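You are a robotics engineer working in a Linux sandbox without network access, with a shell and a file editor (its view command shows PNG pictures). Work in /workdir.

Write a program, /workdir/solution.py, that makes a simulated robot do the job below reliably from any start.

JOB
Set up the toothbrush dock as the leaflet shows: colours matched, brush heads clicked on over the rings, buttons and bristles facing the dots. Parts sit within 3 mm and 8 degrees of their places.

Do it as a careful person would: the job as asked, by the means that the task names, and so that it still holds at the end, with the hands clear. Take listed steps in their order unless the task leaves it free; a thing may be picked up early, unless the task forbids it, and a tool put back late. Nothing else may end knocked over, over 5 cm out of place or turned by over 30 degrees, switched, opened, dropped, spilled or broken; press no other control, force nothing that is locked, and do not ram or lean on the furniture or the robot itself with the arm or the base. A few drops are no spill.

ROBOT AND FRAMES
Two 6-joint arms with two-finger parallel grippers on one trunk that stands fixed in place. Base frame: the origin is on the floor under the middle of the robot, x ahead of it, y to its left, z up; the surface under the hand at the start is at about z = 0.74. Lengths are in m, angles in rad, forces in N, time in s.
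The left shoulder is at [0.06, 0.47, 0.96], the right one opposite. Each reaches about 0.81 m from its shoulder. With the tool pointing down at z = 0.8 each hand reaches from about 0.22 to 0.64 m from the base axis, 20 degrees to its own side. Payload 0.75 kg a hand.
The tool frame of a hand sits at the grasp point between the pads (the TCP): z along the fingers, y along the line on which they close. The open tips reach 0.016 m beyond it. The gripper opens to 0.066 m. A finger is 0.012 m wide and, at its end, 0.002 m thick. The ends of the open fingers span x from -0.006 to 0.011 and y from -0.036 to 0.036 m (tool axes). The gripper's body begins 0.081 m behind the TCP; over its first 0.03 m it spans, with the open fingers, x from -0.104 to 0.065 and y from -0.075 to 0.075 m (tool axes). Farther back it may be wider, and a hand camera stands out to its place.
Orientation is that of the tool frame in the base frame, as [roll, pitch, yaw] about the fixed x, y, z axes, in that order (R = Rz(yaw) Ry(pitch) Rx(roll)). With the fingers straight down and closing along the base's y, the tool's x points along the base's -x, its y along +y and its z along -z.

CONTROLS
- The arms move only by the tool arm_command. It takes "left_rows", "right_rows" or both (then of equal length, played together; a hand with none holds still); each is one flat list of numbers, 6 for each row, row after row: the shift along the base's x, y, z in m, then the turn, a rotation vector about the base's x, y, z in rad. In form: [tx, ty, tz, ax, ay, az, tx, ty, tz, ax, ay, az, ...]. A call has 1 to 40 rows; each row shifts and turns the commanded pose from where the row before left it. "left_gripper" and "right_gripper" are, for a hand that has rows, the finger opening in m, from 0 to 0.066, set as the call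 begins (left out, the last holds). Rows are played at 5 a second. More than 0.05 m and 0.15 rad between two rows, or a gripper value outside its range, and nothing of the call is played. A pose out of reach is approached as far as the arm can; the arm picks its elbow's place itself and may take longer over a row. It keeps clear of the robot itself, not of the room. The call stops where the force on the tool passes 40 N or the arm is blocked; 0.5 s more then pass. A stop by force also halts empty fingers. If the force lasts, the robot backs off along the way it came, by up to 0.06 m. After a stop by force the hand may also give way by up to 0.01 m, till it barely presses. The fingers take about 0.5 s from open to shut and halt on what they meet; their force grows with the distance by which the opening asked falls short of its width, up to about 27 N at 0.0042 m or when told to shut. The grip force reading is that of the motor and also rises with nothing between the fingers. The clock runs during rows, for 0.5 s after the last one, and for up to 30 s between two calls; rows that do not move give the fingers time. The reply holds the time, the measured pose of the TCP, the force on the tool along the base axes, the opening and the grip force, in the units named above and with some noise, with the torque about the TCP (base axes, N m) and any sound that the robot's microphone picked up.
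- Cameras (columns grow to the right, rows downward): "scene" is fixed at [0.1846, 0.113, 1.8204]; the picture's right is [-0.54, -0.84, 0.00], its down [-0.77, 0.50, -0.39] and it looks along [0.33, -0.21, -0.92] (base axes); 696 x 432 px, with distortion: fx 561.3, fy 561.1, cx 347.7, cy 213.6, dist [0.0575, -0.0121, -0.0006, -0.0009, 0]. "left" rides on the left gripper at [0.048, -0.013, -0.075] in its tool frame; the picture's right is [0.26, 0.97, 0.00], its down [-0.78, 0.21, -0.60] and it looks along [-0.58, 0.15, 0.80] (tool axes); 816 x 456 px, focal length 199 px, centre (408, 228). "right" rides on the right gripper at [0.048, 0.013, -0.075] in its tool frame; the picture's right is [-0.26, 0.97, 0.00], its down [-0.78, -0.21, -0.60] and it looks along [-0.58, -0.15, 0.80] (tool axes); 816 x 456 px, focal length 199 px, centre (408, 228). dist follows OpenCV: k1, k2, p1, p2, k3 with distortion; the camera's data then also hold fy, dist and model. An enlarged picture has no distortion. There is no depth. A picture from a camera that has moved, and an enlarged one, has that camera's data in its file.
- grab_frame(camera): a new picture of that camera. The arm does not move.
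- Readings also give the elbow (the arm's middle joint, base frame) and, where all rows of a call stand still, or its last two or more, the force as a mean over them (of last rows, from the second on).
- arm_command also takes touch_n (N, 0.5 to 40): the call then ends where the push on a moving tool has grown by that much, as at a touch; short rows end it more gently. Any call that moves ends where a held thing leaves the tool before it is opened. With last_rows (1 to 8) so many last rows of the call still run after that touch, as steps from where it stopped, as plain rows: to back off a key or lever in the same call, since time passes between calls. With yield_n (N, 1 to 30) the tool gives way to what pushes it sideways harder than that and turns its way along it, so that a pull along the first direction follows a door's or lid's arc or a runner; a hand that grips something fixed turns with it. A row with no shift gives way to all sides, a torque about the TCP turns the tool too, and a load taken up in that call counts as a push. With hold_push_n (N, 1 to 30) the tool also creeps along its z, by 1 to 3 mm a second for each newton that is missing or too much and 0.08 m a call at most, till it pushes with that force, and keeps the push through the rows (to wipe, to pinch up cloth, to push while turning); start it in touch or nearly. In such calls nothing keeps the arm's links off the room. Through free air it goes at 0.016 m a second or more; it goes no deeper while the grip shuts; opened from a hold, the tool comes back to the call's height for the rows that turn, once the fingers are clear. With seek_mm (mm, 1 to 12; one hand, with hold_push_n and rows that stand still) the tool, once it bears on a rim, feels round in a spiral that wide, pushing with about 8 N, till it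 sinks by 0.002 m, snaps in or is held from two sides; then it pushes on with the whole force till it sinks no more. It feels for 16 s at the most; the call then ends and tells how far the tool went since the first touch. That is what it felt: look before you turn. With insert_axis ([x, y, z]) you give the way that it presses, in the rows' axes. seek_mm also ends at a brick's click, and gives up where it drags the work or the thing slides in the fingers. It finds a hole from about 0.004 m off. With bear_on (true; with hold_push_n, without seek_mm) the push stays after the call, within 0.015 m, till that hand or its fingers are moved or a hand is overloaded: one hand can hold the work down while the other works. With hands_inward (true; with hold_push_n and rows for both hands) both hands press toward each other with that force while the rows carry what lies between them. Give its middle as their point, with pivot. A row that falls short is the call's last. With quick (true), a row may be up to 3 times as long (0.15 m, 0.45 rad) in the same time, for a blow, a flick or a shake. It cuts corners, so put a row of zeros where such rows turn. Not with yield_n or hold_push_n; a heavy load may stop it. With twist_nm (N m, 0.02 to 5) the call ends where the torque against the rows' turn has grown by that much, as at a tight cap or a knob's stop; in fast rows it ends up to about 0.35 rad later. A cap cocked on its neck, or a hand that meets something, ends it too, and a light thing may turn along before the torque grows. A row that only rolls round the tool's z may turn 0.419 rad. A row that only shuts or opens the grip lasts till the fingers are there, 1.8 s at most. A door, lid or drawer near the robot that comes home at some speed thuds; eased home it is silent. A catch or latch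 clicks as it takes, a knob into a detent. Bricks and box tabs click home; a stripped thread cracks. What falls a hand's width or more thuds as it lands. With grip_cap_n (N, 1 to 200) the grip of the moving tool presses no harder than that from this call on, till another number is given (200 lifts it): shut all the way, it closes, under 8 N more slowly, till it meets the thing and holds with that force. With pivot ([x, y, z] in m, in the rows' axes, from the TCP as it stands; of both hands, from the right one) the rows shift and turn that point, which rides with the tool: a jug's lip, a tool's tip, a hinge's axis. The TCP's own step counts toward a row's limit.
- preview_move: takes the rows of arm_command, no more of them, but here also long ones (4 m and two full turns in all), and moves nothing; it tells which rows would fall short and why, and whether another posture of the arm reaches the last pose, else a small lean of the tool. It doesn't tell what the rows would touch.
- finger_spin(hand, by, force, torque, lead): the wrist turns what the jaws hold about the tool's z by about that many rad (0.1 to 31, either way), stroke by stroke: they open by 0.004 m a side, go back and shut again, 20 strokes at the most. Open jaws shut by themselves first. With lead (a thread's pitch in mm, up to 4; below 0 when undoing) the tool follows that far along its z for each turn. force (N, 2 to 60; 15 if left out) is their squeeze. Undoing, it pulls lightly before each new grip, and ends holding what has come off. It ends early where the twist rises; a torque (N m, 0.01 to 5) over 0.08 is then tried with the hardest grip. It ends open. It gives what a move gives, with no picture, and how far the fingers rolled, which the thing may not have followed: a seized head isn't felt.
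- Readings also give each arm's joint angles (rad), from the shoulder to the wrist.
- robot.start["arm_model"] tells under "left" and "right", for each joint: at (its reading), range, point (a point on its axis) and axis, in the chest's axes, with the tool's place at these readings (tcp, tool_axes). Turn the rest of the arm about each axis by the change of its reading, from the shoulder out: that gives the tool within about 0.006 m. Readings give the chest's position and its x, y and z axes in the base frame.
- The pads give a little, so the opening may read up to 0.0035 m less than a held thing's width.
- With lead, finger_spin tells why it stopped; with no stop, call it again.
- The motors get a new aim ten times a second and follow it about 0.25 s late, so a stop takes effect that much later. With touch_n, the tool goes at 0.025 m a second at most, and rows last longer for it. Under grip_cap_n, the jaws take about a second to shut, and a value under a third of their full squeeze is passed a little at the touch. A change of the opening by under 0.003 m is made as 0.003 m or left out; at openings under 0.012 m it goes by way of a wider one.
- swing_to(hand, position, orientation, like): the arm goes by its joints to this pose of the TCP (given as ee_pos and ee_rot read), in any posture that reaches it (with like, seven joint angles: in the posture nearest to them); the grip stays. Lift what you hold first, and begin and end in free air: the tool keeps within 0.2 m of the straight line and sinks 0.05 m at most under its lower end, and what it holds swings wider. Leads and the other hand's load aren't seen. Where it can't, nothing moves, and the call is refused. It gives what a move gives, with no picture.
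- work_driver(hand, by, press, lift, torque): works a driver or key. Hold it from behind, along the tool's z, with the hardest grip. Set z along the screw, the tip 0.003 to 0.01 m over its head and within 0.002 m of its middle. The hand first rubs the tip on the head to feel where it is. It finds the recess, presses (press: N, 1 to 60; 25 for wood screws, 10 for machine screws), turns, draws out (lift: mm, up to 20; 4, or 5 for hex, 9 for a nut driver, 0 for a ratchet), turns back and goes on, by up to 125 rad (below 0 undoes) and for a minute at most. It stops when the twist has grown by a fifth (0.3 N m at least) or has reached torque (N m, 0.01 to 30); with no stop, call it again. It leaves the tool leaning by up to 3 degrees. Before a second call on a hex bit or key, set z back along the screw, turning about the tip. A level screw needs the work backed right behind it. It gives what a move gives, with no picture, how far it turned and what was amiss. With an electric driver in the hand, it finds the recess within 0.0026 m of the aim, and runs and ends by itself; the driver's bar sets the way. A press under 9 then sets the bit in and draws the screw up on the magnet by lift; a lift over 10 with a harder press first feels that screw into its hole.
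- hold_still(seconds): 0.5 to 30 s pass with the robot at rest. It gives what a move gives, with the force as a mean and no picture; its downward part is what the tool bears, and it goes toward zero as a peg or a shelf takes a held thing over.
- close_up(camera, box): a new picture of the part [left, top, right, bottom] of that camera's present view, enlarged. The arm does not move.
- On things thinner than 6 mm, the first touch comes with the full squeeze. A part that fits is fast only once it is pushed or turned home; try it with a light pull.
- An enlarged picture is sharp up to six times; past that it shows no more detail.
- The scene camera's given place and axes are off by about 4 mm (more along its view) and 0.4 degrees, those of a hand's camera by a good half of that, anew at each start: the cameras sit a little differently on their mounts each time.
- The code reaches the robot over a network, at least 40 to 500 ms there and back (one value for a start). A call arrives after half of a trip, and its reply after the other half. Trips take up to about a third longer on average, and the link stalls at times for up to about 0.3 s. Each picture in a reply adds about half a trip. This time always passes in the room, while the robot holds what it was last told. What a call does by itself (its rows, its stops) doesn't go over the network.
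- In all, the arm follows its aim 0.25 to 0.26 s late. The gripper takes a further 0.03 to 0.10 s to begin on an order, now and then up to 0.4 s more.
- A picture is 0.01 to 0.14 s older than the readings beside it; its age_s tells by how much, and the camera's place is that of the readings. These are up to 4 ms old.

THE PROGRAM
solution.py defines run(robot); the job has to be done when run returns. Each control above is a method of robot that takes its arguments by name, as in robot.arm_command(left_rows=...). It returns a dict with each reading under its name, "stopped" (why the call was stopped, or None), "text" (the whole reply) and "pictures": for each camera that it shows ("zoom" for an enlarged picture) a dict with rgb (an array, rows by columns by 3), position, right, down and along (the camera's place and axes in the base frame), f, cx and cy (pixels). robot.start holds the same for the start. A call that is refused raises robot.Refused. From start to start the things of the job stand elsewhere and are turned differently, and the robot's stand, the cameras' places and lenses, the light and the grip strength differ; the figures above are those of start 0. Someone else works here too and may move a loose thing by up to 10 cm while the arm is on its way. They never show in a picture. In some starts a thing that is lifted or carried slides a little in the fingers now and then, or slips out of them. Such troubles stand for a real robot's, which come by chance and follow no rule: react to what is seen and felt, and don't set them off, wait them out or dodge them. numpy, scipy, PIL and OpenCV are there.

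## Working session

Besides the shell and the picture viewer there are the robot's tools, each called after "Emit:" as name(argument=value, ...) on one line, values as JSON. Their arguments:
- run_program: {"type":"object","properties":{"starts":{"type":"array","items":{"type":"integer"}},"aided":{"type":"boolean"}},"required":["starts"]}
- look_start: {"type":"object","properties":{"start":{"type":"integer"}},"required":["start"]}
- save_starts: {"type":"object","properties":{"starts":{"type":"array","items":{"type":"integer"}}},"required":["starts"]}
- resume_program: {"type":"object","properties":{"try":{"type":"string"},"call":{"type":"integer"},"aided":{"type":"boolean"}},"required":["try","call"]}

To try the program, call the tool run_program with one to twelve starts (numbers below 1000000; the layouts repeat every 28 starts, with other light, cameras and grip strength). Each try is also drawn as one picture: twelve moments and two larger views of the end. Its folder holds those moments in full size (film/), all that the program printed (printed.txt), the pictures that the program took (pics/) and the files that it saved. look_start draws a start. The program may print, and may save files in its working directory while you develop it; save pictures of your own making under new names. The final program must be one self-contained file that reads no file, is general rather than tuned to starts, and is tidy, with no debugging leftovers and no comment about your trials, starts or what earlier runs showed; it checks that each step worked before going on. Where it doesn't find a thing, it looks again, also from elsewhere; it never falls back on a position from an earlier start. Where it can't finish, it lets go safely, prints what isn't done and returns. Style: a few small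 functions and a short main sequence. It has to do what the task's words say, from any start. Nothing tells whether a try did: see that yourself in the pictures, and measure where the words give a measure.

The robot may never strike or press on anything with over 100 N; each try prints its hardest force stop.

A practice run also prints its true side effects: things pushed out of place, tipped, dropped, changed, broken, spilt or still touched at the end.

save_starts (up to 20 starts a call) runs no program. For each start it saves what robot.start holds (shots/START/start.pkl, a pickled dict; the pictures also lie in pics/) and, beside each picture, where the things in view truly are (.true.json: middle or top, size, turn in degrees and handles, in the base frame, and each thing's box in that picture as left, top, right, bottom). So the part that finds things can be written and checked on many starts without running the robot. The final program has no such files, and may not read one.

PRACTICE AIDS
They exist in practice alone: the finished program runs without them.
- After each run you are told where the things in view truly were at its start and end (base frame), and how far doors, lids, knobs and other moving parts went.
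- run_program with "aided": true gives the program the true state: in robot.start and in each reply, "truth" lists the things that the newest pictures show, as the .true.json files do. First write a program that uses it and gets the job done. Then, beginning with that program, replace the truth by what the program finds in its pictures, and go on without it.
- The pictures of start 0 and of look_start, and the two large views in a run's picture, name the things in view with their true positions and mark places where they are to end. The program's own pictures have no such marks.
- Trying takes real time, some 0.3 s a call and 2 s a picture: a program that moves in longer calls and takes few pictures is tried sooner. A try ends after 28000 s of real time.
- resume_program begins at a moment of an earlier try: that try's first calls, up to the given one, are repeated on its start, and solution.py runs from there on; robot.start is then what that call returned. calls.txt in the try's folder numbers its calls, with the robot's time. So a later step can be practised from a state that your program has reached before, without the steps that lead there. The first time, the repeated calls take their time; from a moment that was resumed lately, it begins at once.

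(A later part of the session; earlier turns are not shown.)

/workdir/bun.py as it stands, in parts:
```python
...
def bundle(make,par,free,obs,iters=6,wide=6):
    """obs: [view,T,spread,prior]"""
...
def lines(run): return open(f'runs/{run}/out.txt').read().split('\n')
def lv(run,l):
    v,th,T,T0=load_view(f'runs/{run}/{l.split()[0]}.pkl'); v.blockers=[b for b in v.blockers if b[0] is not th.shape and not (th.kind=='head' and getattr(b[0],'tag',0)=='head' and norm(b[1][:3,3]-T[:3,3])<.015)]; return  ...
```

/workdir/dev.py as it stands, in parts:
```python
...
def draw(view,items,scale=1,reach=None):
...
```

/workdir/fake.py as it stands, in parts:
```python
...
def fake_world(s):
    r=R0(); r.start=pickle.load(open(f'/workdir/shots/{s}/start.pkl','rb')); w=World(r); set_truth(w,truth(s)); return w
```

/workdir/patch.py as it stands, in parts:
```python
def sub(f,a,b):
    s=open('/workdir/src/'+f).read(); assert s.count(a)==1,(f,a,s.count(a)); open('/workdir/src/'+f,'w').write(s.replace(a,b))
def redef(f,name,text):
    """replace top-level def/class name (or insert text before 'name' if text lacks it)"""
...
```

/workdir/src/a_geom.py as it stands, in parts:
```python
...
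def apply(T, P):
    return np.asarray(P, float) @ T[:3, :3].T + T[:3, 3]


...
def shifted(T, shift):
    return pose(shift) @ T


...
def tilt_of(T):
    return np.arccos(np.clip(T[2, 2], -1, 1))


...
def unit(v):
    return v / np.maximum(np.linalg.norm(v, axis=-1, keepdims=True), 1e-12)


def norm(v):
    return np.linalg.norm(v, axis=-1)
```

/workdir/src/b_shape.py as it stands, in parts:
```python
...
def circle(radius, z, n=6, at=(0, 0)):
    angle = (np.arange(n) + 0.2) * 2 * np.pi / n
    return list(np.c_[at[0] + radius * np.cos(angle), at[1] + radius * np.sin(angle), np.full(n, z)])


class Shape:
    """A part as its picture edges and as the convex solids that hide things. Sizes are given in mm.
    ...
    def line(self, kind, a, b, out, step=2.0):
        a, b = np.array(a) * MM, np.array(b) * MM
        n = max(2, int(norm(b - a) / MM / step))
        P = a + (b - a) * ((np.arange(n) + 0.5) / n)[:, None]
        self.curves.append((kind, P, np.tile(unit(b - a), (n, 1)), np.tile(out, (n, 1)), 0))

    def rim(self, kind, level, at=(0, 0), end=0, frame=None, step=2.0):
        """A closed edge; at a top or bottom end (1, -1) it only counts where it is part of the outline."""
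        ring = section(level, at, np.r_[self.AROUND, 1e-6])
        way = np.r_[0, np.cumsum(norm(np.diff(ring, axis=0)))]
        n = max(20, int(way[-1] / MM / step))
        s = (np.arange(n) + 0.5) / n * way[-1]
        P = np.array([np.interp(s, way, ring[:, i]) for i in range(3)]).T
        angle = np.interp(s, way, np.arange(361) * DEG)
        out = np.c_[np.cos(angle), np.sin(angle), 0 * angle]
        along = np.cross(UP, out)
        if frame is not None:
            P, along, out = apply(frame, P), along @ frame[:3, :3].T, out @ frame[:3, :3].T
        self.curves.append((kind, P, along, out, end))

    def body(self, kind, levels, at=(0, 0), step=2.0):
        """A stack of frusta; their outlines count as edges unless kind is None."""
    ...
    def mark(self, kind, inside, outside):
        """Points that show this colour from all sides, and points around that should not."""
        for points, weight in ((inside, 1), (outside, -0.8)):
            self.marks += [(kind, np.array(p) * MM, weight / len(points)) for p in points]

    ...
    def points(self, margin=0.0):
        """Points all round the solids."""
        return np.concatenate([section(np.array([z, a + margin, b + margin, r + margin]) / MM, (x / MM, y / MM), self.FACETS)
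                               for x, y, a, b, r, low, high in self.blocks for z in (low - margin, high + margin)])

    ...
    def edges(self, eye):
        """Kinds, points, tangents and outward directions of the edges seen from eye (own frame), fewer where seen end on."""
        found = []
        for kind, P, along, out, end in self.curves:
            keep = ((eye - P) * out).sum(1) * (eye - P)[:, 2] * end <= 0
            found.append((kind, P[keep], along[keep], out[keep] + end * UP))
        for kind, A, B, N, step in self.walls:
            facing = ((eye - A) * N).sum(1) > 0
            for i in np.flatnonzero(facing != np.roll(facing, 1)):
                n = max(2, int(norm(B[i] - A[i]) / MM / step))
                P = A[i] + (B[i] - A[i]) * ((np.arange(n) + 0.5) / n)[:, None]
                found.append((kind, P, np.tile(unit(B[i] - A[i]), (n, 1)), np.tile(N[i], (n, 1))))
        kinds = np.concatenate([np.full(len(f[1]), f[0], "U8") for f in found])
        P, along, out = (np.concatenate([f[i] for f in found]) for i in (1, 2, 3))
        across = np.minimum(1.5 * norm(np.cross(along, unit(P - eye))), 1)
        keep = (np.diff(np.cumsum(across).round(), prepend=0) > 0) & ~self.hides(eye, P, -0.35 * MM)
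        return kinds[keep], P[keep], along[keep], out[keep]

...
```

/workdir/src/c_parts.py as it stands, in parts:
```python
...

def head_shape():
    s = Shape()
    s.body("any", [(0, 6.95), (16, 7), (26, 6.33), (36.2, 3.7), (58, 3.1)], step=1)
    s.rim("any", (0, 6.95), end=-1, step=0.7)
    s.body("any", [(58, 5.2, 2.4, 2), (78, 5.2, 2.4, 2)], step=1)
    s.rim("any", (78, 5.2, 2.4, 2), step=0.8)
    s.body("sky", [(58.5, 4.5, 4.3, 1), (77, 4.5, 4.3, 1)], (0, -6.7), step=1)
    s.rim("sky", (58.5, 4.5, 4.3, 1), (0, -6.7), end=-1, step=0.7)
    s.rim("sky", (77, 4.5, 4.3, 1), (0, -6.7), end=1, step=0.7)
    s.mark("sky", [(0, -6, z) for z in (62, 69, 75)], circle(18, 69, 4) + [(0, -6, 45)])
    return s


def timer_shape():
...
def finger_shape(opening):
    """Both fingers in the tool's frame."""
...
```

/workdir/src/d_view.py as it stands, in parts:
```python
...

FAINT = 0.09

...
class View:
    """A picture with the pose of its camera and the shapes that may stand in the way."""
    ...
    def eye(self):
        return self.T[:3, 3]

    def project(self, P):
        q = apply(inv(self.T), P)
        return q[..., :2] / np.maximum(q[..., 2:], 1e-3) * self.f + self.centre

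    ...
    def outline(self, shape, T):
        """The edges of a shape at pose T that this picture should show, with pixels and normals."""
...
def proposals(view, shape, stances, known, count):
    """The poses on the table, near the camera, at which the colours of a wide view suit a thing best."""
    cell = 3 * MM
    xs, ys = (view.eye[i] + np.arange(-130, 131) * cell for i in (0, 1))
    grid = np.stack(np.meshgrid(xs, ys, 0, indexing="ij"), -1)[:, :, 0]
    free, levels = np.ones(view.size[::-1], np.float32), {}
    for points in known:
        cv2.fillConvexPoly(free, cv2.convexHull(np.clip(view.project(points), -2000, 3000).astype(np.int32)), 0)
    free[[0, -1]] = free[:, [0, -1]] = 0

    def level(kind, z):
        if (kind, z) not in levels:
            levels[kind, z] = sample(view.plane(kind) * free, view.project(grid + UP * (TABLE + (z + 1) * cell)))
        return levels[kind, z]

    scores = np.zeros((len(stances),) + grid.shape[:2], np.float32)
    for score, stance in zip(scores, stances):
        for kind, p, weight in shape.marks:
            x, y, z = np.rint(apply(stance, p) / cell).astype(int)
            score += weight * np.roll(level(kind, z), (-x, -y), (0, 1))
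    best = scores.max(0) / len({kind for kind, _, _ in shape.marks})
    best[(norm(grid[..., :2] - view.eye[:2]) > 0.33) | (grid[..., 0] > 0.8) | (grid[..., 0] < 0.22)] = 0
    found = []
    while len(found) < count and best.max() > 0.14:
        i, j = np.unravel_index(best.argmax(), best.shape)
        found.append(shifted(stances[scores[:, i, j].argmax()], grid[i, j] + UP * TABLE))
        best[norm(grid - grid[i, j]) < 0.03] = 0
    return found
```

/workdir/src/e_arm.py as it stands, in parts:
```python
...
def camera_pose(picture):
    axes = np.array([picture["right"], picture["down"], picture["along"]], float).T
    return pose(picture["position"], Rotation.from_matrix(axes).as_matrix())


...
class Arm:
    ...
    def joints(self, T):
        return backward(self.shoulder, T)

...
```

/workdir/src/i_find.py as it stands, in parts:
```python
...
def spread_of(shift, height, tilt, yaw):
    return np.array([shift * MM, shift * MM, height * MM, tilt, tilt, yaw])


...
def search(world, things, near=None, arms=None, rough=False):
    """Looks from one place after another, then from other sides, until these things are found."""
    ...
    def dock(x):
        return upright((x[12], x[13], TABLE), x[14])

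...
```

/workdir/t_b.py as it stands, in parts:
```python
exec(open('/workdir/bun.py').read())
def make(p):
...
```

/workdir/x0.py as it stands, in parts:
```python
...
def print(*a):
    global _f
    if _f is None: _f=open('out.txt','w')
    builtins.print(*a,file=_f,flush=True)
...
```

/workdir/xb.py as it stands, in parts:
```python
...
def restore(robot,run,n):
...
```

```bash
cd /workdir && cat solution.py xa.py xb.py off.py patch.py fake.py t_plan.py; ls runs | tail -20
```

```text
exec(open('/workdir/xa.py').read()); load_src(globals()); exec(open('/workdir/xb.py').read())
def run(robot):
    w=World(Counted(robot)); t=time.time()
    calibrate(w); checkpoint(w,'calib %.0f'%(time.time()-t))
    survey(w); checkpoint(w,'survey %.0f'%(time.time()-t))
    for step in w.steps:
        for seat in sorted(step,key=lambda s:-norm(s.T[:3,3]-w.arms[1].shoulder)):
            fill(w,seat); checkpoint(w,seat.name+' %.0f'%(time.time()-t))
    for a in w.arms: park(w,a)
import sys; sys.path.insert(0,'/workdir')
from dev import *
from x0 import print,tool_R
import pickle,time
# experiment helpers
exec(open('/workdir/fake.py').read())
np.set_printoptions(precision=1,suppress=True,linewidth=170)
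N=[0]; NOTES=[]
class Counted:
    def __init__(s,robot,n=0): s._r,s.n=robot,n; s.start=robot.start; s.Refused=robot.Refused; s.truth={}; s.pics=0
    def __getattr__(s,k):
        f=getattr(s._r,k)
        def g(**a):
            s.n+=1; r=f(**a); s.last=r
            for p in r.get('pictures',{}).values(): p['call']=s.n
            return r
        return g
_vi=View.__init__
def vi(self,picture,*a,**k):
    _vi(self,picture,*a,**k); self.picture=picture; self.white=a[1] if len(a)>1 else (1,1,1)
View.__init__=vi
def keep(view,thing,T,tag):
    N[0]+=1; im=draw(view,[(thing.shape,T)]); cv2.putText(im,tag,(5,448),0,.6,(0,255,255),2); cv2.imwrite('t%03d.jpg'%N[0],im,[1,80])
    pic=dict(view.picture); pic['rgb']=cv2.imencode('.jpg',pic['rgb'],[1,97])[1]
    pickle.dump((pic,view.T,view.white,[(s.tag,B) for s,B in view.blockers],thing.name,T,thing.T),open('t%03d.pkl'%N[0],'wb'))
    print('  t%03d c%d'%(N[0],pic.get('call',0)),tag)
def note(view,thing,T,seen,due,whole,good,lead):
    keep(view,thing,T,'%s %s %d/%d/%d col %.2f z%.1f at %s yaw %.0f tilt %.0f lead %.0f'%(thing.name,'OK' if good else 'no',seen,due,whole,colour_score(view,thing.shape,T),view.f[0]/199.3,T[:3,3]*1e3,yaw_of(T)/DEG,tilt_of(T)/DEG,lead))
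_track=track
def track(view,thing,*a,**k):
    T,share=_track(view,thing,*a,**k)
    keep(view,thing,T,'%s %.2f %s z%.1f'%(thing.name,share,gap(thing.T,T)*1e3,view.f[0]/199.3))
    return T,share
_ti=Thing.__init__
def ti(self,name,shape,*a):
    _ti(self,name,shape,*a); shape.tag=name
Thing.__init__=ti
_fs=finger_shape
def finger_shape(o):
    s=_fs(o); s.tag=o; return s
def load_view(f):
    pic,T,white,bl,name,Tf,T0=pickle.load(open(f,'rb')); pic['rgb']=cv2.imdecode(pic['rgb'],1)
    w=load_view.__dict__.setdefault('w',None) or fake_world(0); load_view.w=w
    th={t.name:t for t in [w.dock]+w.trays+w.parts}
    return View(pic,T,white,[(th[t].shape if isinstance(t,str) else finger_shape(t),B) for t,B in bl if not isinstance(t,str) or t in th]),th[name],Tf,T0
def sound(arm): return [l for l in arm.reply['text'].split('\n') if not l.startswith(('left','right','time','chest'))]
def checkpoint(w,tag=''):
    r=w.robot; objs=[w.dock]+w.trays+w.parts+w.arms; idx=lambda o:None if o is None else objs.index(o)
    st={'things':[(t.place,idx(t.carrier),getattr(t,'facing',0)) for t in objs[:-2]],'white':[w.white[a] for a in w.arms],'stands':[(t.name,t.place) for t in w.stands],
      'seats':[idx(s.part) for st in w.steps for s in st],'surveying':w.surveying,
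      'arms':[{k:(v if k!='load' else idx(v)) for k,v in a.__dict__.items() if k not in('robot',)} for a in w.arms]}
    for a in st['arms']: a['reply']={k:v for k,v in a['reply'].items() if k!='pictures'}; a['lens']={'f':a['lens']['f'],'rgb':np.zeros(a['lens']['rgb'].shape,bool)[:,:,:0]}
    pickle.dump(st,open('ck%03d.pkl'%r.n,'wb')); print('== checkpoint',r.n,tag)
def restore(robot,run,n):
    import glob as G
    st=pickle.load(open(G.glob(f'/workdir/runs/{run}*/ck{n:03d}.pkl')[0],'rb')); w=fake_world(27); w.robot=Counted(robot,n) if robot else None
    objs=[w.dock]+w.trays+w.parts+w.arms; ob=lambda i:None if i is None else objs[i]
    for t,(T,c,f) in zip(objs,st['things']): t.place,t.carrier,t.facing=T,ob(c),f
    for s,i in zip([s for x in w.steps for s in x],st['seats']): s.part=ob(i)
    w.white=dict(zip(w.arms,st['white'])); w.surveying=st['surveying']; w.stands=[]
    for name,T in st['stands']: t=Thing(name,stand_shape(*STANDS[name.split()[0]])); t.put(T); w.stands.append(t)
    for a,d in zip(w.arms,st['arms']):
        a.__dict__.update(d); a.robot=w.robot; a.load=ob(d['load'])
    return w
LOG=[]
_send=Arm.send
def send(self,aims,*a,**k):
    try: _send(self,aims,*a,**k)
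    finally:
        r=self.reply; LOG.append((self.side,self.joints(aims[-1]),self.read.copy(),np.r_[r[self.side+'_wrist_force'],r[self.side+'_wrist_torque']],self.shoulder,self.offset.copy(),len(aims))); pickle.dump(LOG,open('log.pkl','wb'))
        if sound(self) or r['stopped']: print('  !! c%d'%self.robot.n,self.side,sound(self),r['stopped'])
Arm.send=send
FL=[]
_follow=Arm.follow
def follow(self,path,*a,**k):
    b,s0=self.read.copy(),self.slack.copy()
    _follow(self,path,*a,**k)
    FL.append((self.side,b,np.array(path)-self.offset,s0,self.read.copy(),self.slack.copy(),k.get('touching',False))); pickle.dump(FL,open('fl.pkl','wb'))
Arm.follow=follow
def which_start(robot):
    return int(os.path.basename(os.getcwd()).split('start')[-1]) if 'start' in os.getcwd() else None
import sys
exec(open('/workdir/xa.py').read().replace("from x0 import print,tool_R","")); load_src(globals()); exec(open('/workdir/xb.py').read())
track=_track
def note(*a): pass
def sub(f,a,b):
    s=open('/workdir/src/'+f).read(); assert s.count(a)==1,(f,a,s.count(a)); open('/workdir/src/'+f,'w').write(s.replace(a,b))
def redef(f,name,text):
    """replace top-level def/class name (or insert text before 'name' if text lacks it)"""
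    import re
    s=open('/workdir/src/'+f).read()
    m=re.search(r'^(def|class) '+name+r'\b.*?(?=^\S|\Z)',s,re.S|re.M)
    m=re.search(r'^(?:def|class) '+name+r'\b[^\n]*\n(?:(?:[ \t][^\n]*)?\n)*',s+'\n',re.M)
    assert m,name
    new=s[:m.start()]+(text.strip('\n')+'\n\n\n' if text.strip() else '')+s[m.end():]
    open('/workdir/src/'+f,'w').write(new.rstrip('\n')+'\n')
from truth import truth
class R0: pass
def set_truth(w,things):
    heads=sorted([t for t in things if t['name']=='brush head'],key=lambda t:-t['centre'][1])
    def P(t,h):
        if t['tilt']>45: return pose(t['centre'],about(2,t['yaw']*DEG)@about(1,np.pi/2))@pose((0,0,-h/2))
        T=upright([*t['centre'][:2],t['foot_top_z'][0]],t['yaw']*DEG); return T
    for t in things:
        n=t['name']
        if n=='toothbrush dock': w.dock.put(P(t,0))
        for p in w.parts:
            if p.name in (n.replace('toothbrush ','').replace('marker ',''),n.split()[-1]) and p.name!='head': p.put(P(t,max(t['size'])))
    K=lambda k:[p for p in w.parts if p.kind==k]
    for p,t in zip(K('head'),heads): p.put(P(t,0)@pose((0,.002,0)))
    H=K('handle'); w.trays[0].put(upright([*np.mean([h.T[:2,3] for h in H],0),TABLE],yaw_of(H[0].T))@pose((0,-.04,0)))
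    H=K('head'); w.trays[1].put(upright([*np.mean([h.T[:2,3] for h in H],0),TABLE],yaw_of(H[0].T))@pose((0,-.005,0)))
    w.surveying=False
def fake_world(s):
    r=R0(); r.start=pickle.load(open(f'/workdir/shots/{s}/start.pkl','rb')); w=World(r); set_truth(w,truth(s)); return w
exec(open('/workdir/xa.py').read()); load_src(globals()); exec(open('/workdir/xb.py').read())
from builtins import print
for s in map(int,sys.argv[1:]):
    w=fake_world(s); t=time.time(); out=[]
    for step in w.steps:
        for seat in sorted(step,key=lambda s:-norm(s.T[:3,3]-w.arms[1].shoulder)):
            o=''
            for k in range(3):
                m=plan(w,seat,[p for p in seat.parts if p.carrier is None]); o+='%s%.0f'%(m.arm.side[0],m.cost)
                if m.seat is seat or m.cost>=NO_WAY: m.part.put(seat.T,seat.base); seat.part=m.part; break
                m.part.put(m.goal)
            out.append(o)
        out.append('|')
    print(s,' '.join(out),'%.0fs'%(time.time()-t),flush=True)
010_start27
011_start27
012_start27
013_start27
014_start27
015_start27
016_start27
017_start27
018_start27
019_start27
020_start27
021_start27
022_start1
022_start21
022_start7
023_start1
023_start27
024_start1
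024_start27
024_start3
```

View /workdir/start0/pics/000_scene.png

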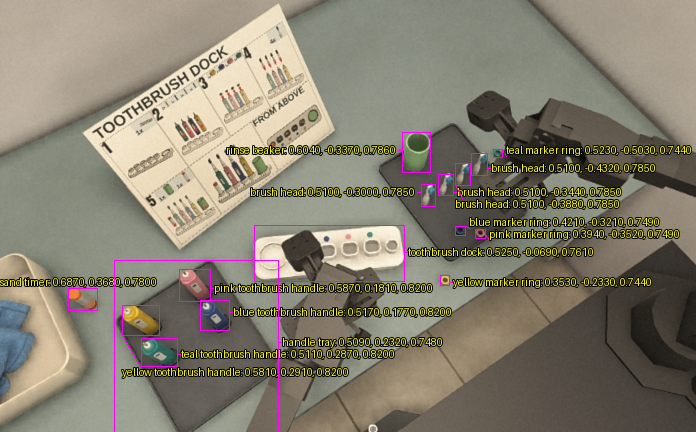

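```bash
cd /workdir && cat dev.py truth.py; ls runs/024_start3 | head -30; ls runs/024_start3 | wc -l; grep -E "^(==|>>|  >|!!|  !!|placed|attempt|mount)" runs/024_start3/out.txt | cut -c1-170
```

```text
import sys,glob,pickle,json,os
def load_src(g,names=None):
    for f in sorted(glob.glob('/workdir/src/*.py')):
        if names is None or os.path.basename(f)[0] in names: exec(compile(open(f).read(),f,'exec'),g)
def draw(view,items,scale=1,reach=None):
    import cv2,numpy as np
    im=cv2.resize(np.clip(view.rgb,0,255).astype(np.uint8)[:,:,::-1],None,fx=scale,fy=scale,interpolation=cv2.INTER_CUBIC)
    for sh,T in items:
        k,P,uv,n=view.outline(sh,T)
        if len(P)==0: continue
        m,ok=view.seek_edges(k,uv,n,reach or 2)
        for u,mm,o in zip(uv,m,ok):
            col=(0,255,0) if o and abs(mm)<1 else (0,0,255)
            cv2.circle(im,tuple(((u+.5)*scale*16-8).astype(int)),12,col,-1,cv2.LINE_AA,4)
    return im
def cam_pose(p):
    import numpy as np
    R=np.array([p['right'],p['down'],p['along']]).T
    u,_,vt=np.linalg.svd(R); T=np.eye(4);T[:3,:3]=u@vt;T[:3,3]=p['position'];return T
import json,pickle
def truth(s):
    out={}
    for c in ('scene','left','right'):
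        for x in json.load(open(f'/workdir/shots/{s}/pics/000_{c}.true.json'))['things']:
            out[(x['name'],tuple(x['centre']))]=x
    return list(out.values())
calls.txt
ck045.pkl
ck254.pkl
ck315.pkl
ck407.pkl
ck464.pkl
ck494.pkl
ck525.pkl
ck555.pkl
ck603.pkl
ck633.pkl
ck670.pkl
ck726.pkl
film
film.png
fl.pkl
log.pkl
out.txt
pics
printed.txt
solution.py
t001.jpg
t001.pkl
t002.jpg
t002.pkl
t003.jpg
t003.pkl
t004.jpg
t004.pkl
t005.jpg
1861
mount left 0.8732394366197183 [ 0.9 -0.8 -4.7 -0.   0.   0. ]
mount right 0.7313432835820896 [-0.5 -0.8 -0.3 -0.   0.   0. ]
== checkpoint 45 calib 69
== checkpoint 254 survey 410
>> yellow handle left 9.4 spot [  0.    1.8 112.7] lean 15
  > 9.3 spot
attempt 0 yellow handle [  0.7  -1.6  -1.8  -2.7  -8.1 -12.4]
placed yellow handle spot 0.80 [  1.8  -1.3  -1.8  -1.8  -5.8 -11.2]
>> yellow handle right 0.1 yellow handle [  0.    0.  112.9] lean 30
  > 0.1 yellow handle
attempt 0 yellow handle [  0.7   1.8  -0.7  18.    9.  -13.7]
placed yellow handle yellow handle 0.85 [ 0.2  1.5 -1.3  0.8  0.8 -2.2]
== checkpoint 315 yellow handle 548
>> blue handle left 9.5 spot [ -0.   -1.8 112.7] lean 15
  > 9.3 spot
attempt 0 blue handle [ -0.3   0.6  -1.8  14.5  11.3 -14.7]
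placed blue handle spot 0.85 [ -0.3   0.   -2.3  -1.9   0.6 -22.9]
>> blue handle right 0.2 blue handle [ 0.   0.  80.9] lean 30
!! RETRY the blue handle faces another way
>> blue handle right 3.0 blue handle [  3.5   0.  116. ] lean 0
!! RETRY the blue handle faces another way
>> blue handle right 0.2 blue handle [ 0.   0.  80.9] lean 30
  > 0.1 blue handle
attempt 0 blue handle [  3.4  -0.8  17.3  -4.4 -31.3   2.7]
attempt 1 blue handle [  2.6  -1.    6.   14.9 -21.8 -13.1]
attempt 2 blue handle [  2.3  -1.2   1.1  -4.9 -35.7   4.2]
placed blue handle blue handle 0.75 [ 1.8 -0.6 -1.2 -3.8 -8.7 10.7]
== checkpoint 407 blue handle 744
>> pink handle left 2.7 pink handle [-1.2  0.  80.8] lean 40
  > 2.2 pink handle
attempt 0 pink handle [  2.7   0.5  10.2   3.7 -18.1  -5.8]
attempt 1 pink handle [ 2.1  0.1 10.1 24.   6.9  0.4]
attempt 2 pink handle [  1.2   0.1  -0.6  20.7   0.7 -18. ]
placed pink handle pink handle 0.74 [  1.5   0.   -1.1   0.7  -6.  -10.4]
== checkpoint 464 pink handle 833
>> teal handle left 0.9 teal handle [ 0.   0.  80.9] lean 30
  > 0.6 teal handle
attempt 0 teal handle [  4.6   0.2  -0.3  -6.  -35.1 -17.5]
placed teal handle teal handle 0.70 [  0.1  -0.3  -1.2   0.4   4.8 -39. ]
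== checkpoint 494 teal handle 891
>> yellow ring right 2.5 yellow ring [-0.  -3.  18.4] lean 30
  > 2.5 yellow ring
attempt 0 yellow ring [-0.2 -0.1  0.3 20.9 -8.7  5.3]
placed yellow ring yellow ring 0.70 [  0.1  -0.1   0.3 -15.    3.4  -0.1]
== checkpoint 525 yellow ring 938
>> blue ring right 5.9 blue ring [ 0.3 -0.1 18. ] lean 15
  > 2.4 blue ring
attempt 0 blue ring [  0.1   0.3   0.5  12.2 -16.    4. ]
placed blue ring blue ring 0.63 [  1.3   0.1  -2.2 -21.2  20.1  -0.2]
== checkpoint 555 blue ring 977
>> pink ring right 2.5 pink ring [ 0.8 -2.9 18.4] lean 30
  > 2.3 pink ring
attempt 0 pink ring [2.4 1.9 8.5 1.5 1.5 9.9]
attempt 1 pink ring [  2.4   2.4   8.3 -10.6  13.3  -2.7]
attempt 2 pink ring [ 0.4  0.1 -0.1 22.7 -7.6  5.9]
placed pink ring pink ring 0.65 [-1.  -0.4  1.   2.   1.  -0.3]
== checkpoint 603 pink ring 1048
>> teal ring right 2.3 teal ring [-2.9 -0.8 18.4] lean 30
  > 2.2 teal ring
attempt 0 teal ring [ -0.2  -0.7   0.8  42.  -25.9  22.2]
placed teal ring teal ring 0.55 [-0.2 -0.7  0.6 -6.4  3.1 -0.5]
== checkpoint 633 teal ring 1088
>> yellow brush head right 2.2 yellow brush head [ 0.7  0.7 21.6] lean 15
  > 1.7 yellow brush head
!! RETRY the head is not seen in the fingers
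  > 1.7 yellow brush head
attempt 0 head [-0.7 -0.4  5.2 24.5 -6.8 11.6]
  !! c666 right ['heard: snap'] None
placed head yellow brush head 0.56 [ 0.4  0.2  0.7  5.7 -0.7 -1.1]
== checkpoint 670 yellow brush head 1169
>> blue brush head right 2.7 blue brush head [ 0.5  0.9 21.6] lean 15
!! RETRY the head faces another way
>> blue brush head right 3.1 blue brush head [ 0.7  0.7 21.6] lean 15
  > 1.7 blue brush head
!! RETRY the head is not seen in the fingers
  > 1.7 blue brush head
!! RETRY the head is not seen in the fingers
  > 1.7 blue brush head
!! RETRY the head is not seen in the fingers
  > 1.7 blue brush head
!! RETRY the head is not seen in the fingers
  > 1.7 blue brush head
!! RETRY the head is not seen in the fingers
  > 1.7 blue brush head
attempt 0 head [ -0.3  -0.4   5.    7.  -22.5   1.3]
  !! c722 right ['heard: snap'] None
placed head blue brush head 0.58 [ 0.5  0.1 -0.3 -9.8  4.8  8.7]
== checkpoint 726 blue brush head 1314
>> pink brush head right 2.4 pink brush head [ 1.   0.3 21.6] lean 15
!! RETRY the head is not where it was
>> pink brush head right 2.7 pink brush head [-1.   0.3 21.6] lean 15
  > 3.7 pink brush head
attempt 0 head [  0.6   0.    9.9  25.7  22.2 -14.8]
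!! RETRY the pink handle is not where it was
  !! c913 right ['heard: thud, thud'] None
  > 2.9 pink brush head
!! RETRY the pink handle is not where it was
  > 2.3 pink brush head
!! RETRY the pink handle is not where it was
  > 2.1 pink brush head
!! RETRY the pink handle is not where it was
  > 2.3 pink brush head
!! RETRY the pink handle is not where it was
  > 3.0 pink brush head
!! RETRY the pink handle is not where it was
  > 3.1 pink brush head
!! RETRY the pink handle is not where it was
```

```bash
cd /workdir && cat > p1.py <<'E'
from patch import *
sub('d_view.py','FAINT = 0.09','FAINT = 0.05')
redef('c_parts.py','head_shape','''
def head_shape():
    s, tuft = Shape(), (4.4, 4.4, 1)
    s.body("any", [(0, 6.92), (16, 6.98), (26, 6.32), (36, 3.73), (58, 3.03)], step=1)
    s.rim("any", (0, 6.92), end=-1, step=0.7)
    s.body("any", [(59, 5.44, 2.58, 2.2), (79.8, 5.44, 2.58, 2.2)], step=1)
    s.rim("any", (79.8, 5.44, 2.58, 2.2), end=1, step=0.8)
    s.body("sky", [(59, *tuft), (77.4, *tuft)], (0, -6.6), step=1)
    s.rim("sky", (59, *tuft), (0, -6.6), end=-1, step=0.7)
    s.rim("sky", (77.4, *tuft), (0, -6.6), end=1, step=0.7)
    s.mark("sky", [(0, -6, z) for z in (62, 69, 75)], circle(18, 69, 4) + [(0, -6, 45)])
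    return s
''')
E
python3 p1.py; grep -h "head" runs/024_start3/out.txt | grep -E "^  t[0-9]+ c[0-9]+ head [01]" | head -70 | cut -c1-120 | awk 'NR%4==1'; cat bun.py
```

```text
  t316 c635 head 0.70 [ -3.1   1.    1.5 -14.1 -10.7 -13.5] z2.9
  t320 c645 head 0.45 [ -0.2  -0.5   0.4   1.9 -10.6  -1.7] z1.6
  t326 c659 head 0.57 [ -0.4  -0.2   0.2 -17.1  23.2   4.1] z1.8
  t332 c676 head 0.68 [-0.6  0.7  0.4 -7.6 -6.2 -6.5] z2.5
  t337 c686 head 0.53 [  0.   -0.2   0.    7.  -21.5  -1.3] z1.7
  t341 c692 head 0.55 [ 0.1 -0.2  0.  -4.1 -3.5  0.7] z1.6
  t345 c698 head 0.53 [ -3.9  -2.3  -0.2 -34.1  51.4   6.4] z1.6
  t351 c711 head 0.61 [ 0.  -0.   0.  -2.8  3.3 -1.4] z1.8
  t472 c887 head 0.70 [-1.5  1.3  2.2  3.9  5.   3.6] z2.9
  t476 c899 head 0.63 [ -0.6   0.3  -0.9 -17.5 -17.1  -6.2] z1.6
  t541 c1011 head 0.69 [-0.2 -0.1 -0.1 -5.7  7.9  6.3] z1.6
  t733 c1325 head 0.65 [ -0.5   0.1  -0.8 -14.8 -10.5   3.6] z1.7
exec(open('/workdir/off.py').read())
import re
from scipy.spatial import cKDTree
def bundle(make,par,free,obs,iters=6,wide=6):
    """obs: [view,T,spread,prior]"""
    for it in range(iters):
        sh=make(par); shs=[make({**par,k:par[k]+1e-3}) for k in free]
        H=np.eye(len(free))*3; g=np.zeros(len(free)); res=[]; shares=[]
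        r=max(2.5,wide*0.7**it)
        for o in obs:
            v,_,spread,prior=o
            o[1],share=fit(v,sh,o[1],spread,(r,r*.7),prior); T=o[1]; shares.append(share)
            k,P,uv,n=v.outline(sh,T)
            if len(P)<8: continue
            m,ok=v.seek_edges(k,uv,n,r)
            A=np.array([((v.project(apply(moved(T,d),P))-uv)*n).sum(1)/1e-5 for d in np.eye(6)*1e-5]).T
            B=[]
            for s2 in shs:
                P2=s2.edges(apply(inv(T),v.eye))[1]; d,j=cKDTree(P2).query(P)
                b=((v.project(apply(T,P2[j]))-uv)*n).sum(1)/1e-3; b[d>5e-6]=0; B.append(b)
            B=np.array(B).T; px=v.f[0]/norm(apply(T,P)-v.eye)*MM
            w=ok/(1+(m/(r/3))**2)**2/(1+(px*.08)**2)
            AA=(A.T*w)@A+np.diag(2/np.array(spread)**2); AB=(A.T*w)@B
            H+=(B.T*w)@B-AB.T@np.linalg.solve(AA,AB); g+=(B.T*w)@m-AB.T@np.linalg.solve(AA,(A.T*w)@m+2*gap(T,prior)/np.array(spread)**2)
            res.append(np.median(np.abs(m[ok])))
        d=np.linalg.solve(H,g)
        for k,x in zip(free,d): par[k]+=x
        print(it,len(res),'res %.3f share %.3f step %.2f'%(np.mean(res),np.mean(shares),np.abs(d).max()))
    sd=np.sqrt(np.diag(np.linalg.inv(H)))*.5
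    print(' '.join(f'{k}={par[k]:.2f}({s:.2f})' for k,s in zip(free,sd)))
    return par
def lines(run): return open(f'runs/{run}/out.txt').read().split('\n')
def lv(run,l):
    v,th,T,T0=load_view(f'runs/{run}/{l.split()[0]}.pkl'); v.blockers=[b for b in v.blockers if b[0] is not th.shape and not (th.kind=='head' and getattr(b[0],'tag',0)=='head' and norm(b[1][:3,3]-T[:3,3])<.015)]; return v,th,T
```

```bash
cd /workdir && cat > t_hv.py <<'E'
exec(open('/workdir/bun.py').read())
run='024_start3'
ims=[]
for n in sys.argv[1:]:
    v,th,T=lv(run,'t'+n); T,sh=fit(v,th.shape,T,spread_of(3,3,.05,.1),COARSE)
    uv=v.project(apply(T,th.shape.points(.004))); lo=np.maximum(uv.min(0),0).astype(int); hi=np.minimum(uv.max(0),v.size).astype(int)
    s=3
    im=draw(v,[(th.shape,T)],s); raw=draw(v,[],s)
    c=np.hstack([x[lo[1]*s:hi[1]*s,lo[0]*s:hi[0]*s] for x in (raw,im)]); c=cv2.resize(c,None,fx=520/c.shape[0],fy=520/c.shape[0],interpolation=cv2.INTER_AREA)
    cv2.putText(c,'%s %.2f'%(n,sh),(3,15),0,.5,(0,255,255),1); ims.append(c)
cv2.imwrite('v/a.png',np.hstack(ims))
E
python3 t_hv.py 316 320 337 472; python3 -c "
import cv2;print(cv2.imread('/workdir/v/a.png').shape)"
```

```text
(520, 1794, 3)
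```

View /workdir/v/a.png

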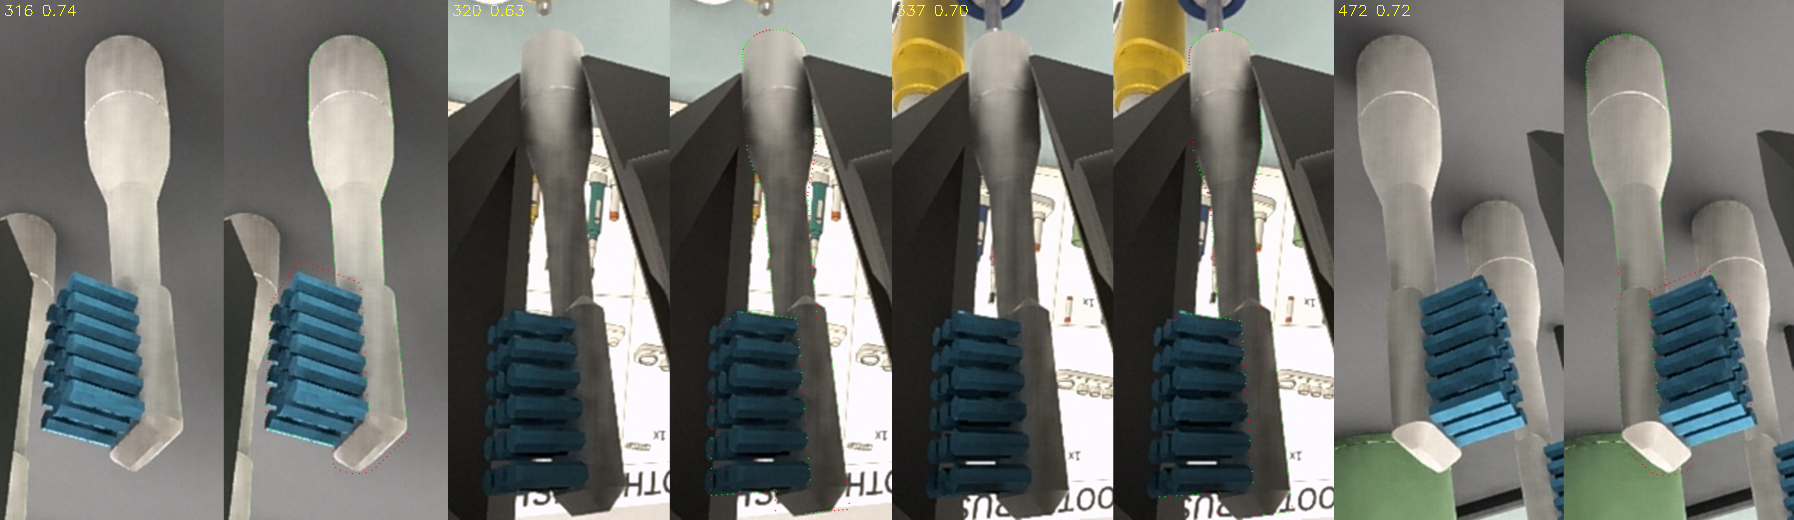

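```bash
cd /workdir && cat > t_hb.py <<'E'
exec(open('/workdir/bun.py').read())
def make(p):
    s=Shape(); t=(p['ta'],p['tb'],1)
    s.body("any", [(0, 6.92), (16, 6.98), (26, 6.32), (36, 3.73), (58, 3.03)], step=1)
    s.rim("any", (0, 6.92), end=-1, step=0.7)
    s.body("any", [(59, p['a0'], p['b0'], 2), (p['z1'], p['a1'], p['b1'], 1.5),(p['z2'], p['a2'], p['b2'], 1.2)], step=1)
    s.rim("any", (p['z2'], p['a2'], p['b2'], 1.2), end=1, step=0.8)
    s.body("sky", [(p['t0'], *t), (p['t1'], *t)], (0, p['ty']), step=1)
    s.rim("sky", (p['t0'], *t), (0, p['ty']), end=-1, step=0.7)
    s.rim("sky", (p['t1'], *t), (0, p['ty']), end=1, step=0.7)
    return s
obs=[]
for run in ('024_start3','024_start27','023_start27'):
    L=[l for l in lines(run) if re.match(r'  t\d+ c\d+ head 0\.[5-9]',l)]
    for l in L[::max(1,len(L)//25)]:
        v,th,T=lv(run,l); obs.append([v,T,spread_of(3,3,.05,.1),T])
print(len(obs))
par=dict(a0=5.4,b0=2.55,z1=77,a1=5.2,b1=2.4,z2=79.5,a2=4.2,b2=1.9,t0=60.3,t1=78,ta=4.4,tb=4.3,ty=-6.6)
bundle(make,par,[k for k in par],obs,7,10)
E
python3 t_hb.py
```

```text
43
0 43 res 0.679 share 0.626 step 0.86
1 43 res 0.536 share 0.686 step 0.49
2 43 res 0.431 share 0.719 step 0.15
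3 43 res 0.378 share 0.736 step 0.09
4 43 res 0.356 share 0.735 step 0.07
5 43 res 0.349 share 0.737 step 0.08
6 43 res 0.348 share 0.738 step 0.06
a0=5.41(0.07) b0=2.37(0.05) z1=78.50(0.04) a1=4.87(0.05) b1=2.51(0.04) z2=79.96(0.03) a2=4.02(0.05) b2=1.28(0.03) t0=60.22(0.03) t1=78.08(0.03) ta=4.01(0.02) tb=4.66(0.01) ty=-6.78(0.01)
```

```bash
cd /workdir && cat > p1.py <<'E'
from patch import *
redef('c_parts.py','head_shape','''
def head_shape():
    s, tufts, at = Shape(), (4, 4.66, 1), (0, -6.8)
    s.body("any", [(0, 6.92), (16, 6.98), (26, 6.32), (36, 3.73), (58, 3.03)], step=1)
    s.rim("any", (0, 6.92), end=-1, step=0.7)
    s.body("any", [(59, 5.4, 2.4, 2), (78.5, 4.87, 2.5, 1.5), (80, 4, 1.3, 1.2)], step=1)
    s.rim("any", (80, 4, 1.3, 1.2), end=1, step=0.8)
    s.body("sky", [(60.2, *tufts), (78.1, *tufts)], at, step=1)
    s.rim("sky", (60.2, *tufts), at, end=-1, step=0.7)
    s.rim("sky", (78.1, *tufts), at, end=1, step=0.7)
    s.mark("sky", [(0, -6, z) for z in (62, 69, 75)], circle(18, 69, 4) + [(0, -6, 45)])
    return s
''')
# grazing cull
sub('b_shape.py','''        self.curves.append((kind, P, np.tile(unit(b - a), (n, 1)), np.tile(out, (n, 1)), 0))''','''        self.curves.append((kind, P, np.tile(unit(b - a), (n, 1)), np.tile(out, (n, 1)), 0, None))''')
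sub('b_shape.py','''"""A closed edge; at a top or bottom end (1, -1) it only counts where it is part of the outline."""''','''"""A closed edge. At a top or bottom end (1, -1) it only counts in the outline, on a side's frame only from the front."""''')
sub('b_shape.py','''        self.curves.append((kind, P, along, out, end))''','''        self.curves.append((kind, P, along, out, end, frame))''')
sub('b_shape.py','''        for kind, P, along, out, end in self.curves:
            keep = ((eye - P) * out).sum(1) * (eye - P)[:, 2] * end <= 0
''','''        for kind, P, along, out, end, frame in self.curves:
            keep = ((eye - P) * out).sum(1) * (eye - P)[:, 2] * end <= 0
            if frame is not None:
                keep &= unit(eye - P) @ frame[:3, 2] > 0.2
''')
E
python3 p1.py; ls runs/024_start3/pics | head -8; ls runs/024_start3/pics | wc -l; head -5 runs/024_start3/calls.txt; grep grab_frame runs/024_start3/calls.txt | head -30 | cut -c1-100; cat runs/024_start3/pics/$(ls runs/024_start3/pics | grep json | sed -n 8p)
```

```text
000_left.json
000_left.png
000_right.json
000_right.png
000_scene.json
000_scene.png
001_zoom.json
001_zoom.png
2034
1 0.4 s close_up
2 0.8 s close_up
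3 7.3 s arm_command
4 11.0 s arm_command
5 11.3 s grab_frame
5 11.3 s grab_frame
8 14.6 s grab_frame
11 18.9 s grab_frame
14 24.9 s grab_frame
17 30.4 s grab_frame
20 35.5 s grab_frame
23 39.8 s grab_frame
27 52.5 s grab_frame
30 56.5 s grab_frame
33 61.9 s grab_frame
37 67.6 s grab_frame
41 72.5 s grab_frame
44 76.7 s grab_frame
48 89.6 s grab_frame
58 98.8 s grab_frame
81 123.3 s grab_frame
101 148.3 s grab_frame
112 159.0 s grab_frame
132 185.0 s grab_frame
138 193.5 s grab_frame
151 212.9 s grab_frame
158 227.6 s grab_frame
171 244.3 s grab_frame
176 251.2 s grab_frame
180 256.7 s grab_frame
185 267.4 s grab_frame
197 281.2 s grab_frame
203 287.1 s grab_frame
207 299.7 s grab_frame
216 315.9 s grab_frame
{"position": [0.3841, -0.1356, 1.0315], "right": [-0.5041, 0.863, 0.0344], "down": [0.6306, 0.3407, 0.6973], "along": [0.5901, 0.3732, -0.7159], "f": 199.3, "cx": 408.0, "cy": 228.0, "age_s": 0.043}
```

```bash
cd /workdir && cat > t_prop.py <<'E'
exec(open('/workdir/off.py').read())
import re,collections
from builtins import print
src=open('/workdir/src/d_view.py').read()
m=re.search(r'^def proposals.*',src,re.S|re.M).group(0).replace("found.append(shifted(stances[scores[:, i, j].argmax()], grid[i, j] + UP * TABLE))","found.append((best.max(),shifted(stances[scores[:, i, j].argmax()], grid[i, j] + UP * TABLE)))")
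exec(m)
res=collections.defaultdict(list)
for run in ('024_start3','024_start27','024_start1','022_start21','022_start7'):
    s=int(run.split('start')[1]); tw=fake_world(s)
    cks=sorted(int(f[-7:-4]) for f in glob.glob(f'runs/{run}/ck*.pkl'))
    w=restore(None,run,cks[0]); hi=cks[1] if len(cks)>1 else 999
    r=R0(); r.start=pickle.load(open(f'/workdir/shots/{s}/start.pkl','rb'))
    calls=[int(l.split()[0]) for l in open(f'runs/{run}/calls.txt') if 'grab_frame' in l or 'close_up' in l]
    files=sorted(glob.glob(f'runs/{run}/pics/*.png'),key=lambda f:int(os.path.basename(f).split('_')[0]))[3:]
    k=0
    for c,f in zip(calls,files):
        if not(cks[0]<c<=hi) or 'zoom' in f: continue
        k+=1
        if k>8: break
        arm=w.arms['right' in f]; pic=json.load(open(f[:-3]+'json')); pic['rgb']=cv2.imread(f)[:,:,::-1]
        arm.read=arm.joints(camera_pose(pic)@inv(arm.given_mount)); arm.width=.066
        v=View(pic,arm.T@arm.mount,w.white[arm])
        done=set()
        for p,tp in zip(w.parts+w.trays,tw.parts+tw.trays):
            if p.name in done: continue
            done.add(p.name)
            known=[apply(o.T,o.shape.points(3*MM)) for o in tw.parts if o.kind!=p.kind and p.kind=='ring' and o.kind!='ring']
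            known+=[apply(w.dock.T,np.array(circle(9,22,8,(x,-26)))*MM) for x in SOCKETS.values()]+[apply(arm.T,c_) for c_ in finger_shape(.066).corners]
            known=[q for q in known if apply(inv(v.T),q)[:,2].min()>.005]
            same=[o for o in tw.parts+tw.trays if o.name==p.name]
            for sc,T in proposals(v,p.shape,[x for x in p.stances if tilt_of(x)<.5],known,2+3*(p.kind=='head')):
                d=min(norm((o.T-T)[:2,3]) for o in same)
                res[p.kind].append((d<(.02 if p.kind!='tray' else .05),sc,norm(T[:2,3]-v.eye[:2]),run,c))
for k,r in res.items():
    print(k); print('  T',sorted(int(x[1]*100) for x in r if x[0])); print('  F',sorted(int(x[1]*100) for x in r if not x[0]))
E
python3 t_prop.py
```

```text
handle
  T [34, 35, 35, 36, 37, 40, 42, 43, 46, 47, 49, 51, 55, 56, 58, 59, 62, 63, 65, 65, 65, 65, 65, 65, 66, 66, 67, 67, 69, 69, 69, 70, 71, 74, 74, 74, 75, 76, 76, 77, 78, 81, 81, 83, 83, 85, 85, 85, 88, 88, 89]
  F [14, 14, 14, 14, 14, 14, 14, 14, 15, 15, 15, 15, 15, 15, 15, 15, 16, 16, 16, 16, 16, 16, 16, 16, 16, 17, 17, 17, 17, 17, 17, 17, 17, 17, 17, 17, 17, 18, 18, 18, 18, 18, 18, 18, 19, 19, 19, 19, 19, 20, 20, 20, 20, 20, 20, 21, 21, 21, 21, 21, 21, 21, 22, 22, 22, 22, 22, 22, 22, 23, 23, 23, 23, 23, 23, 24, 24, 24, 24, 24, 25, 25, 25, 26, 26, 26, 26, 26, 26, 26, 26, 27, 27, 27, 28, 28, 28, 28, 28, 29, 29, 29, 29, 30, 30, 30, 30, 30, 31, 32, 32, 32, 32, 32, 33, 33, 34, 35, 35, 35, 36, 36, 36, 36, 36, 36, 37, 38, 38, 39, 39, 39, 39, 39, 40, 40, 41, 41, 41, 41, 42, 42, 43, 44, 45, 45, 45, 47, 48, 49, 50, 50, 51, 52, 53, 58, 60, 61, 64]
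beaker
  T [25, 28, 31, 36, 37, 38, 39, 44, 48, 51, 51, 51, 51, 54, 56, 57, 59, 60, 66]
  F [15, 17, 20, 20, 21, 22, 22, 23, 23, 24, 26, 27, 27, 28, 29, 29, 32, 32, 32, 34, 34, 35, 36, 37, 39, 40, 47]
timer
  T [31, 32, 41, 49, 51, 54, 60]
  F [14, 16, 16, 16, 21, 21, 22, 22, 23, 23, 23, 23, 24, 25, 25, 26, 27, 27, 27, 28, 28, 28, 29, 29, 29, 31, 32, 32, 32, 35, 37, 38, 38, 49, 53, 53, 57]
tray
  T [42, 44, 44, 45, 46, 47, 49, 49, 49, 50, 50, 50, 50, 50, 50, 50, 51, 51, 51, 51, 52, 53, 54, 55, 55, 56, 57, 59, 59, 59, 59, 59, 63, 63, 66, 70, 74, 76, 77]
  F [34, 37, 37, 37, 39, 40, 41, 41, 42, 42, 43, 43, 44, 44, 44, 44, 44, 45, 45, 45, 45, 46, 46, 46, 48, 48, 48, 48, 49, 50, 50, 50, 51, 51, 51, 52, 52, 55, 55]
ring
  T [24, 26, 28, 29, 33, 35, 37, 39, 40, 52, 52, 53, 57, 57, 58, 59, 59, 59, 60, 61, 61, 62, 62, 62, 63, 64, 65, 66, 66, 66, 68, 68, 72, 73, 73, 75, 76, 78, 78, 80, 80, 81, 83, 85, 85]
  F [14, 17, 18, 19, 22, 22, 23, 24, 24, 24, 24, 25, 25, 25, 26, 27, 27, 27, 27, 28, 28, 28, 29, 29, 30, 30, 30, 31, 33, 33, 34, 34, 38, 44, 44]
head
  T [46, 66, 67, 69, 74, 75, 75, 76, 77, 77, 80, 80, 80, 81, 81, 82, 82, 82, 82, 82, 83, 83, 83, 83, 83, 83, 84, 84, 84, 84, 85, 85, 85, 85, 85, 86, 86, 86, 86, 87, 87, 87, 87, 87, 88, 88, 88, 89, 89, 89, 89, 89, 89]
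  F [15, 16, 16, 17, 19, 19, 20, 20, 22, 22, 24, 25, 25, 25, 25, 25, 25, 25, 25, 25, 25, 26, 26, 26, 26, 26, 27, 27, 27, 27, 27, 27, 27, 27, 28, 28, 28, 28, 28, 28, 29, 29, 29, 29, 29, 29, 29, 30, 30, 31, 31, 31, 32, 33, 33, 33, 33, 33, 34, 35, 37, 37, 38, 40, 40, 40, 41, 41, 42, 43, 43, 43, 45, 45, 46, 46, 46, 46, 47, 51, 51, 53, 53, 53, 54, 55, 55, 58, 58, 60, 61]
```

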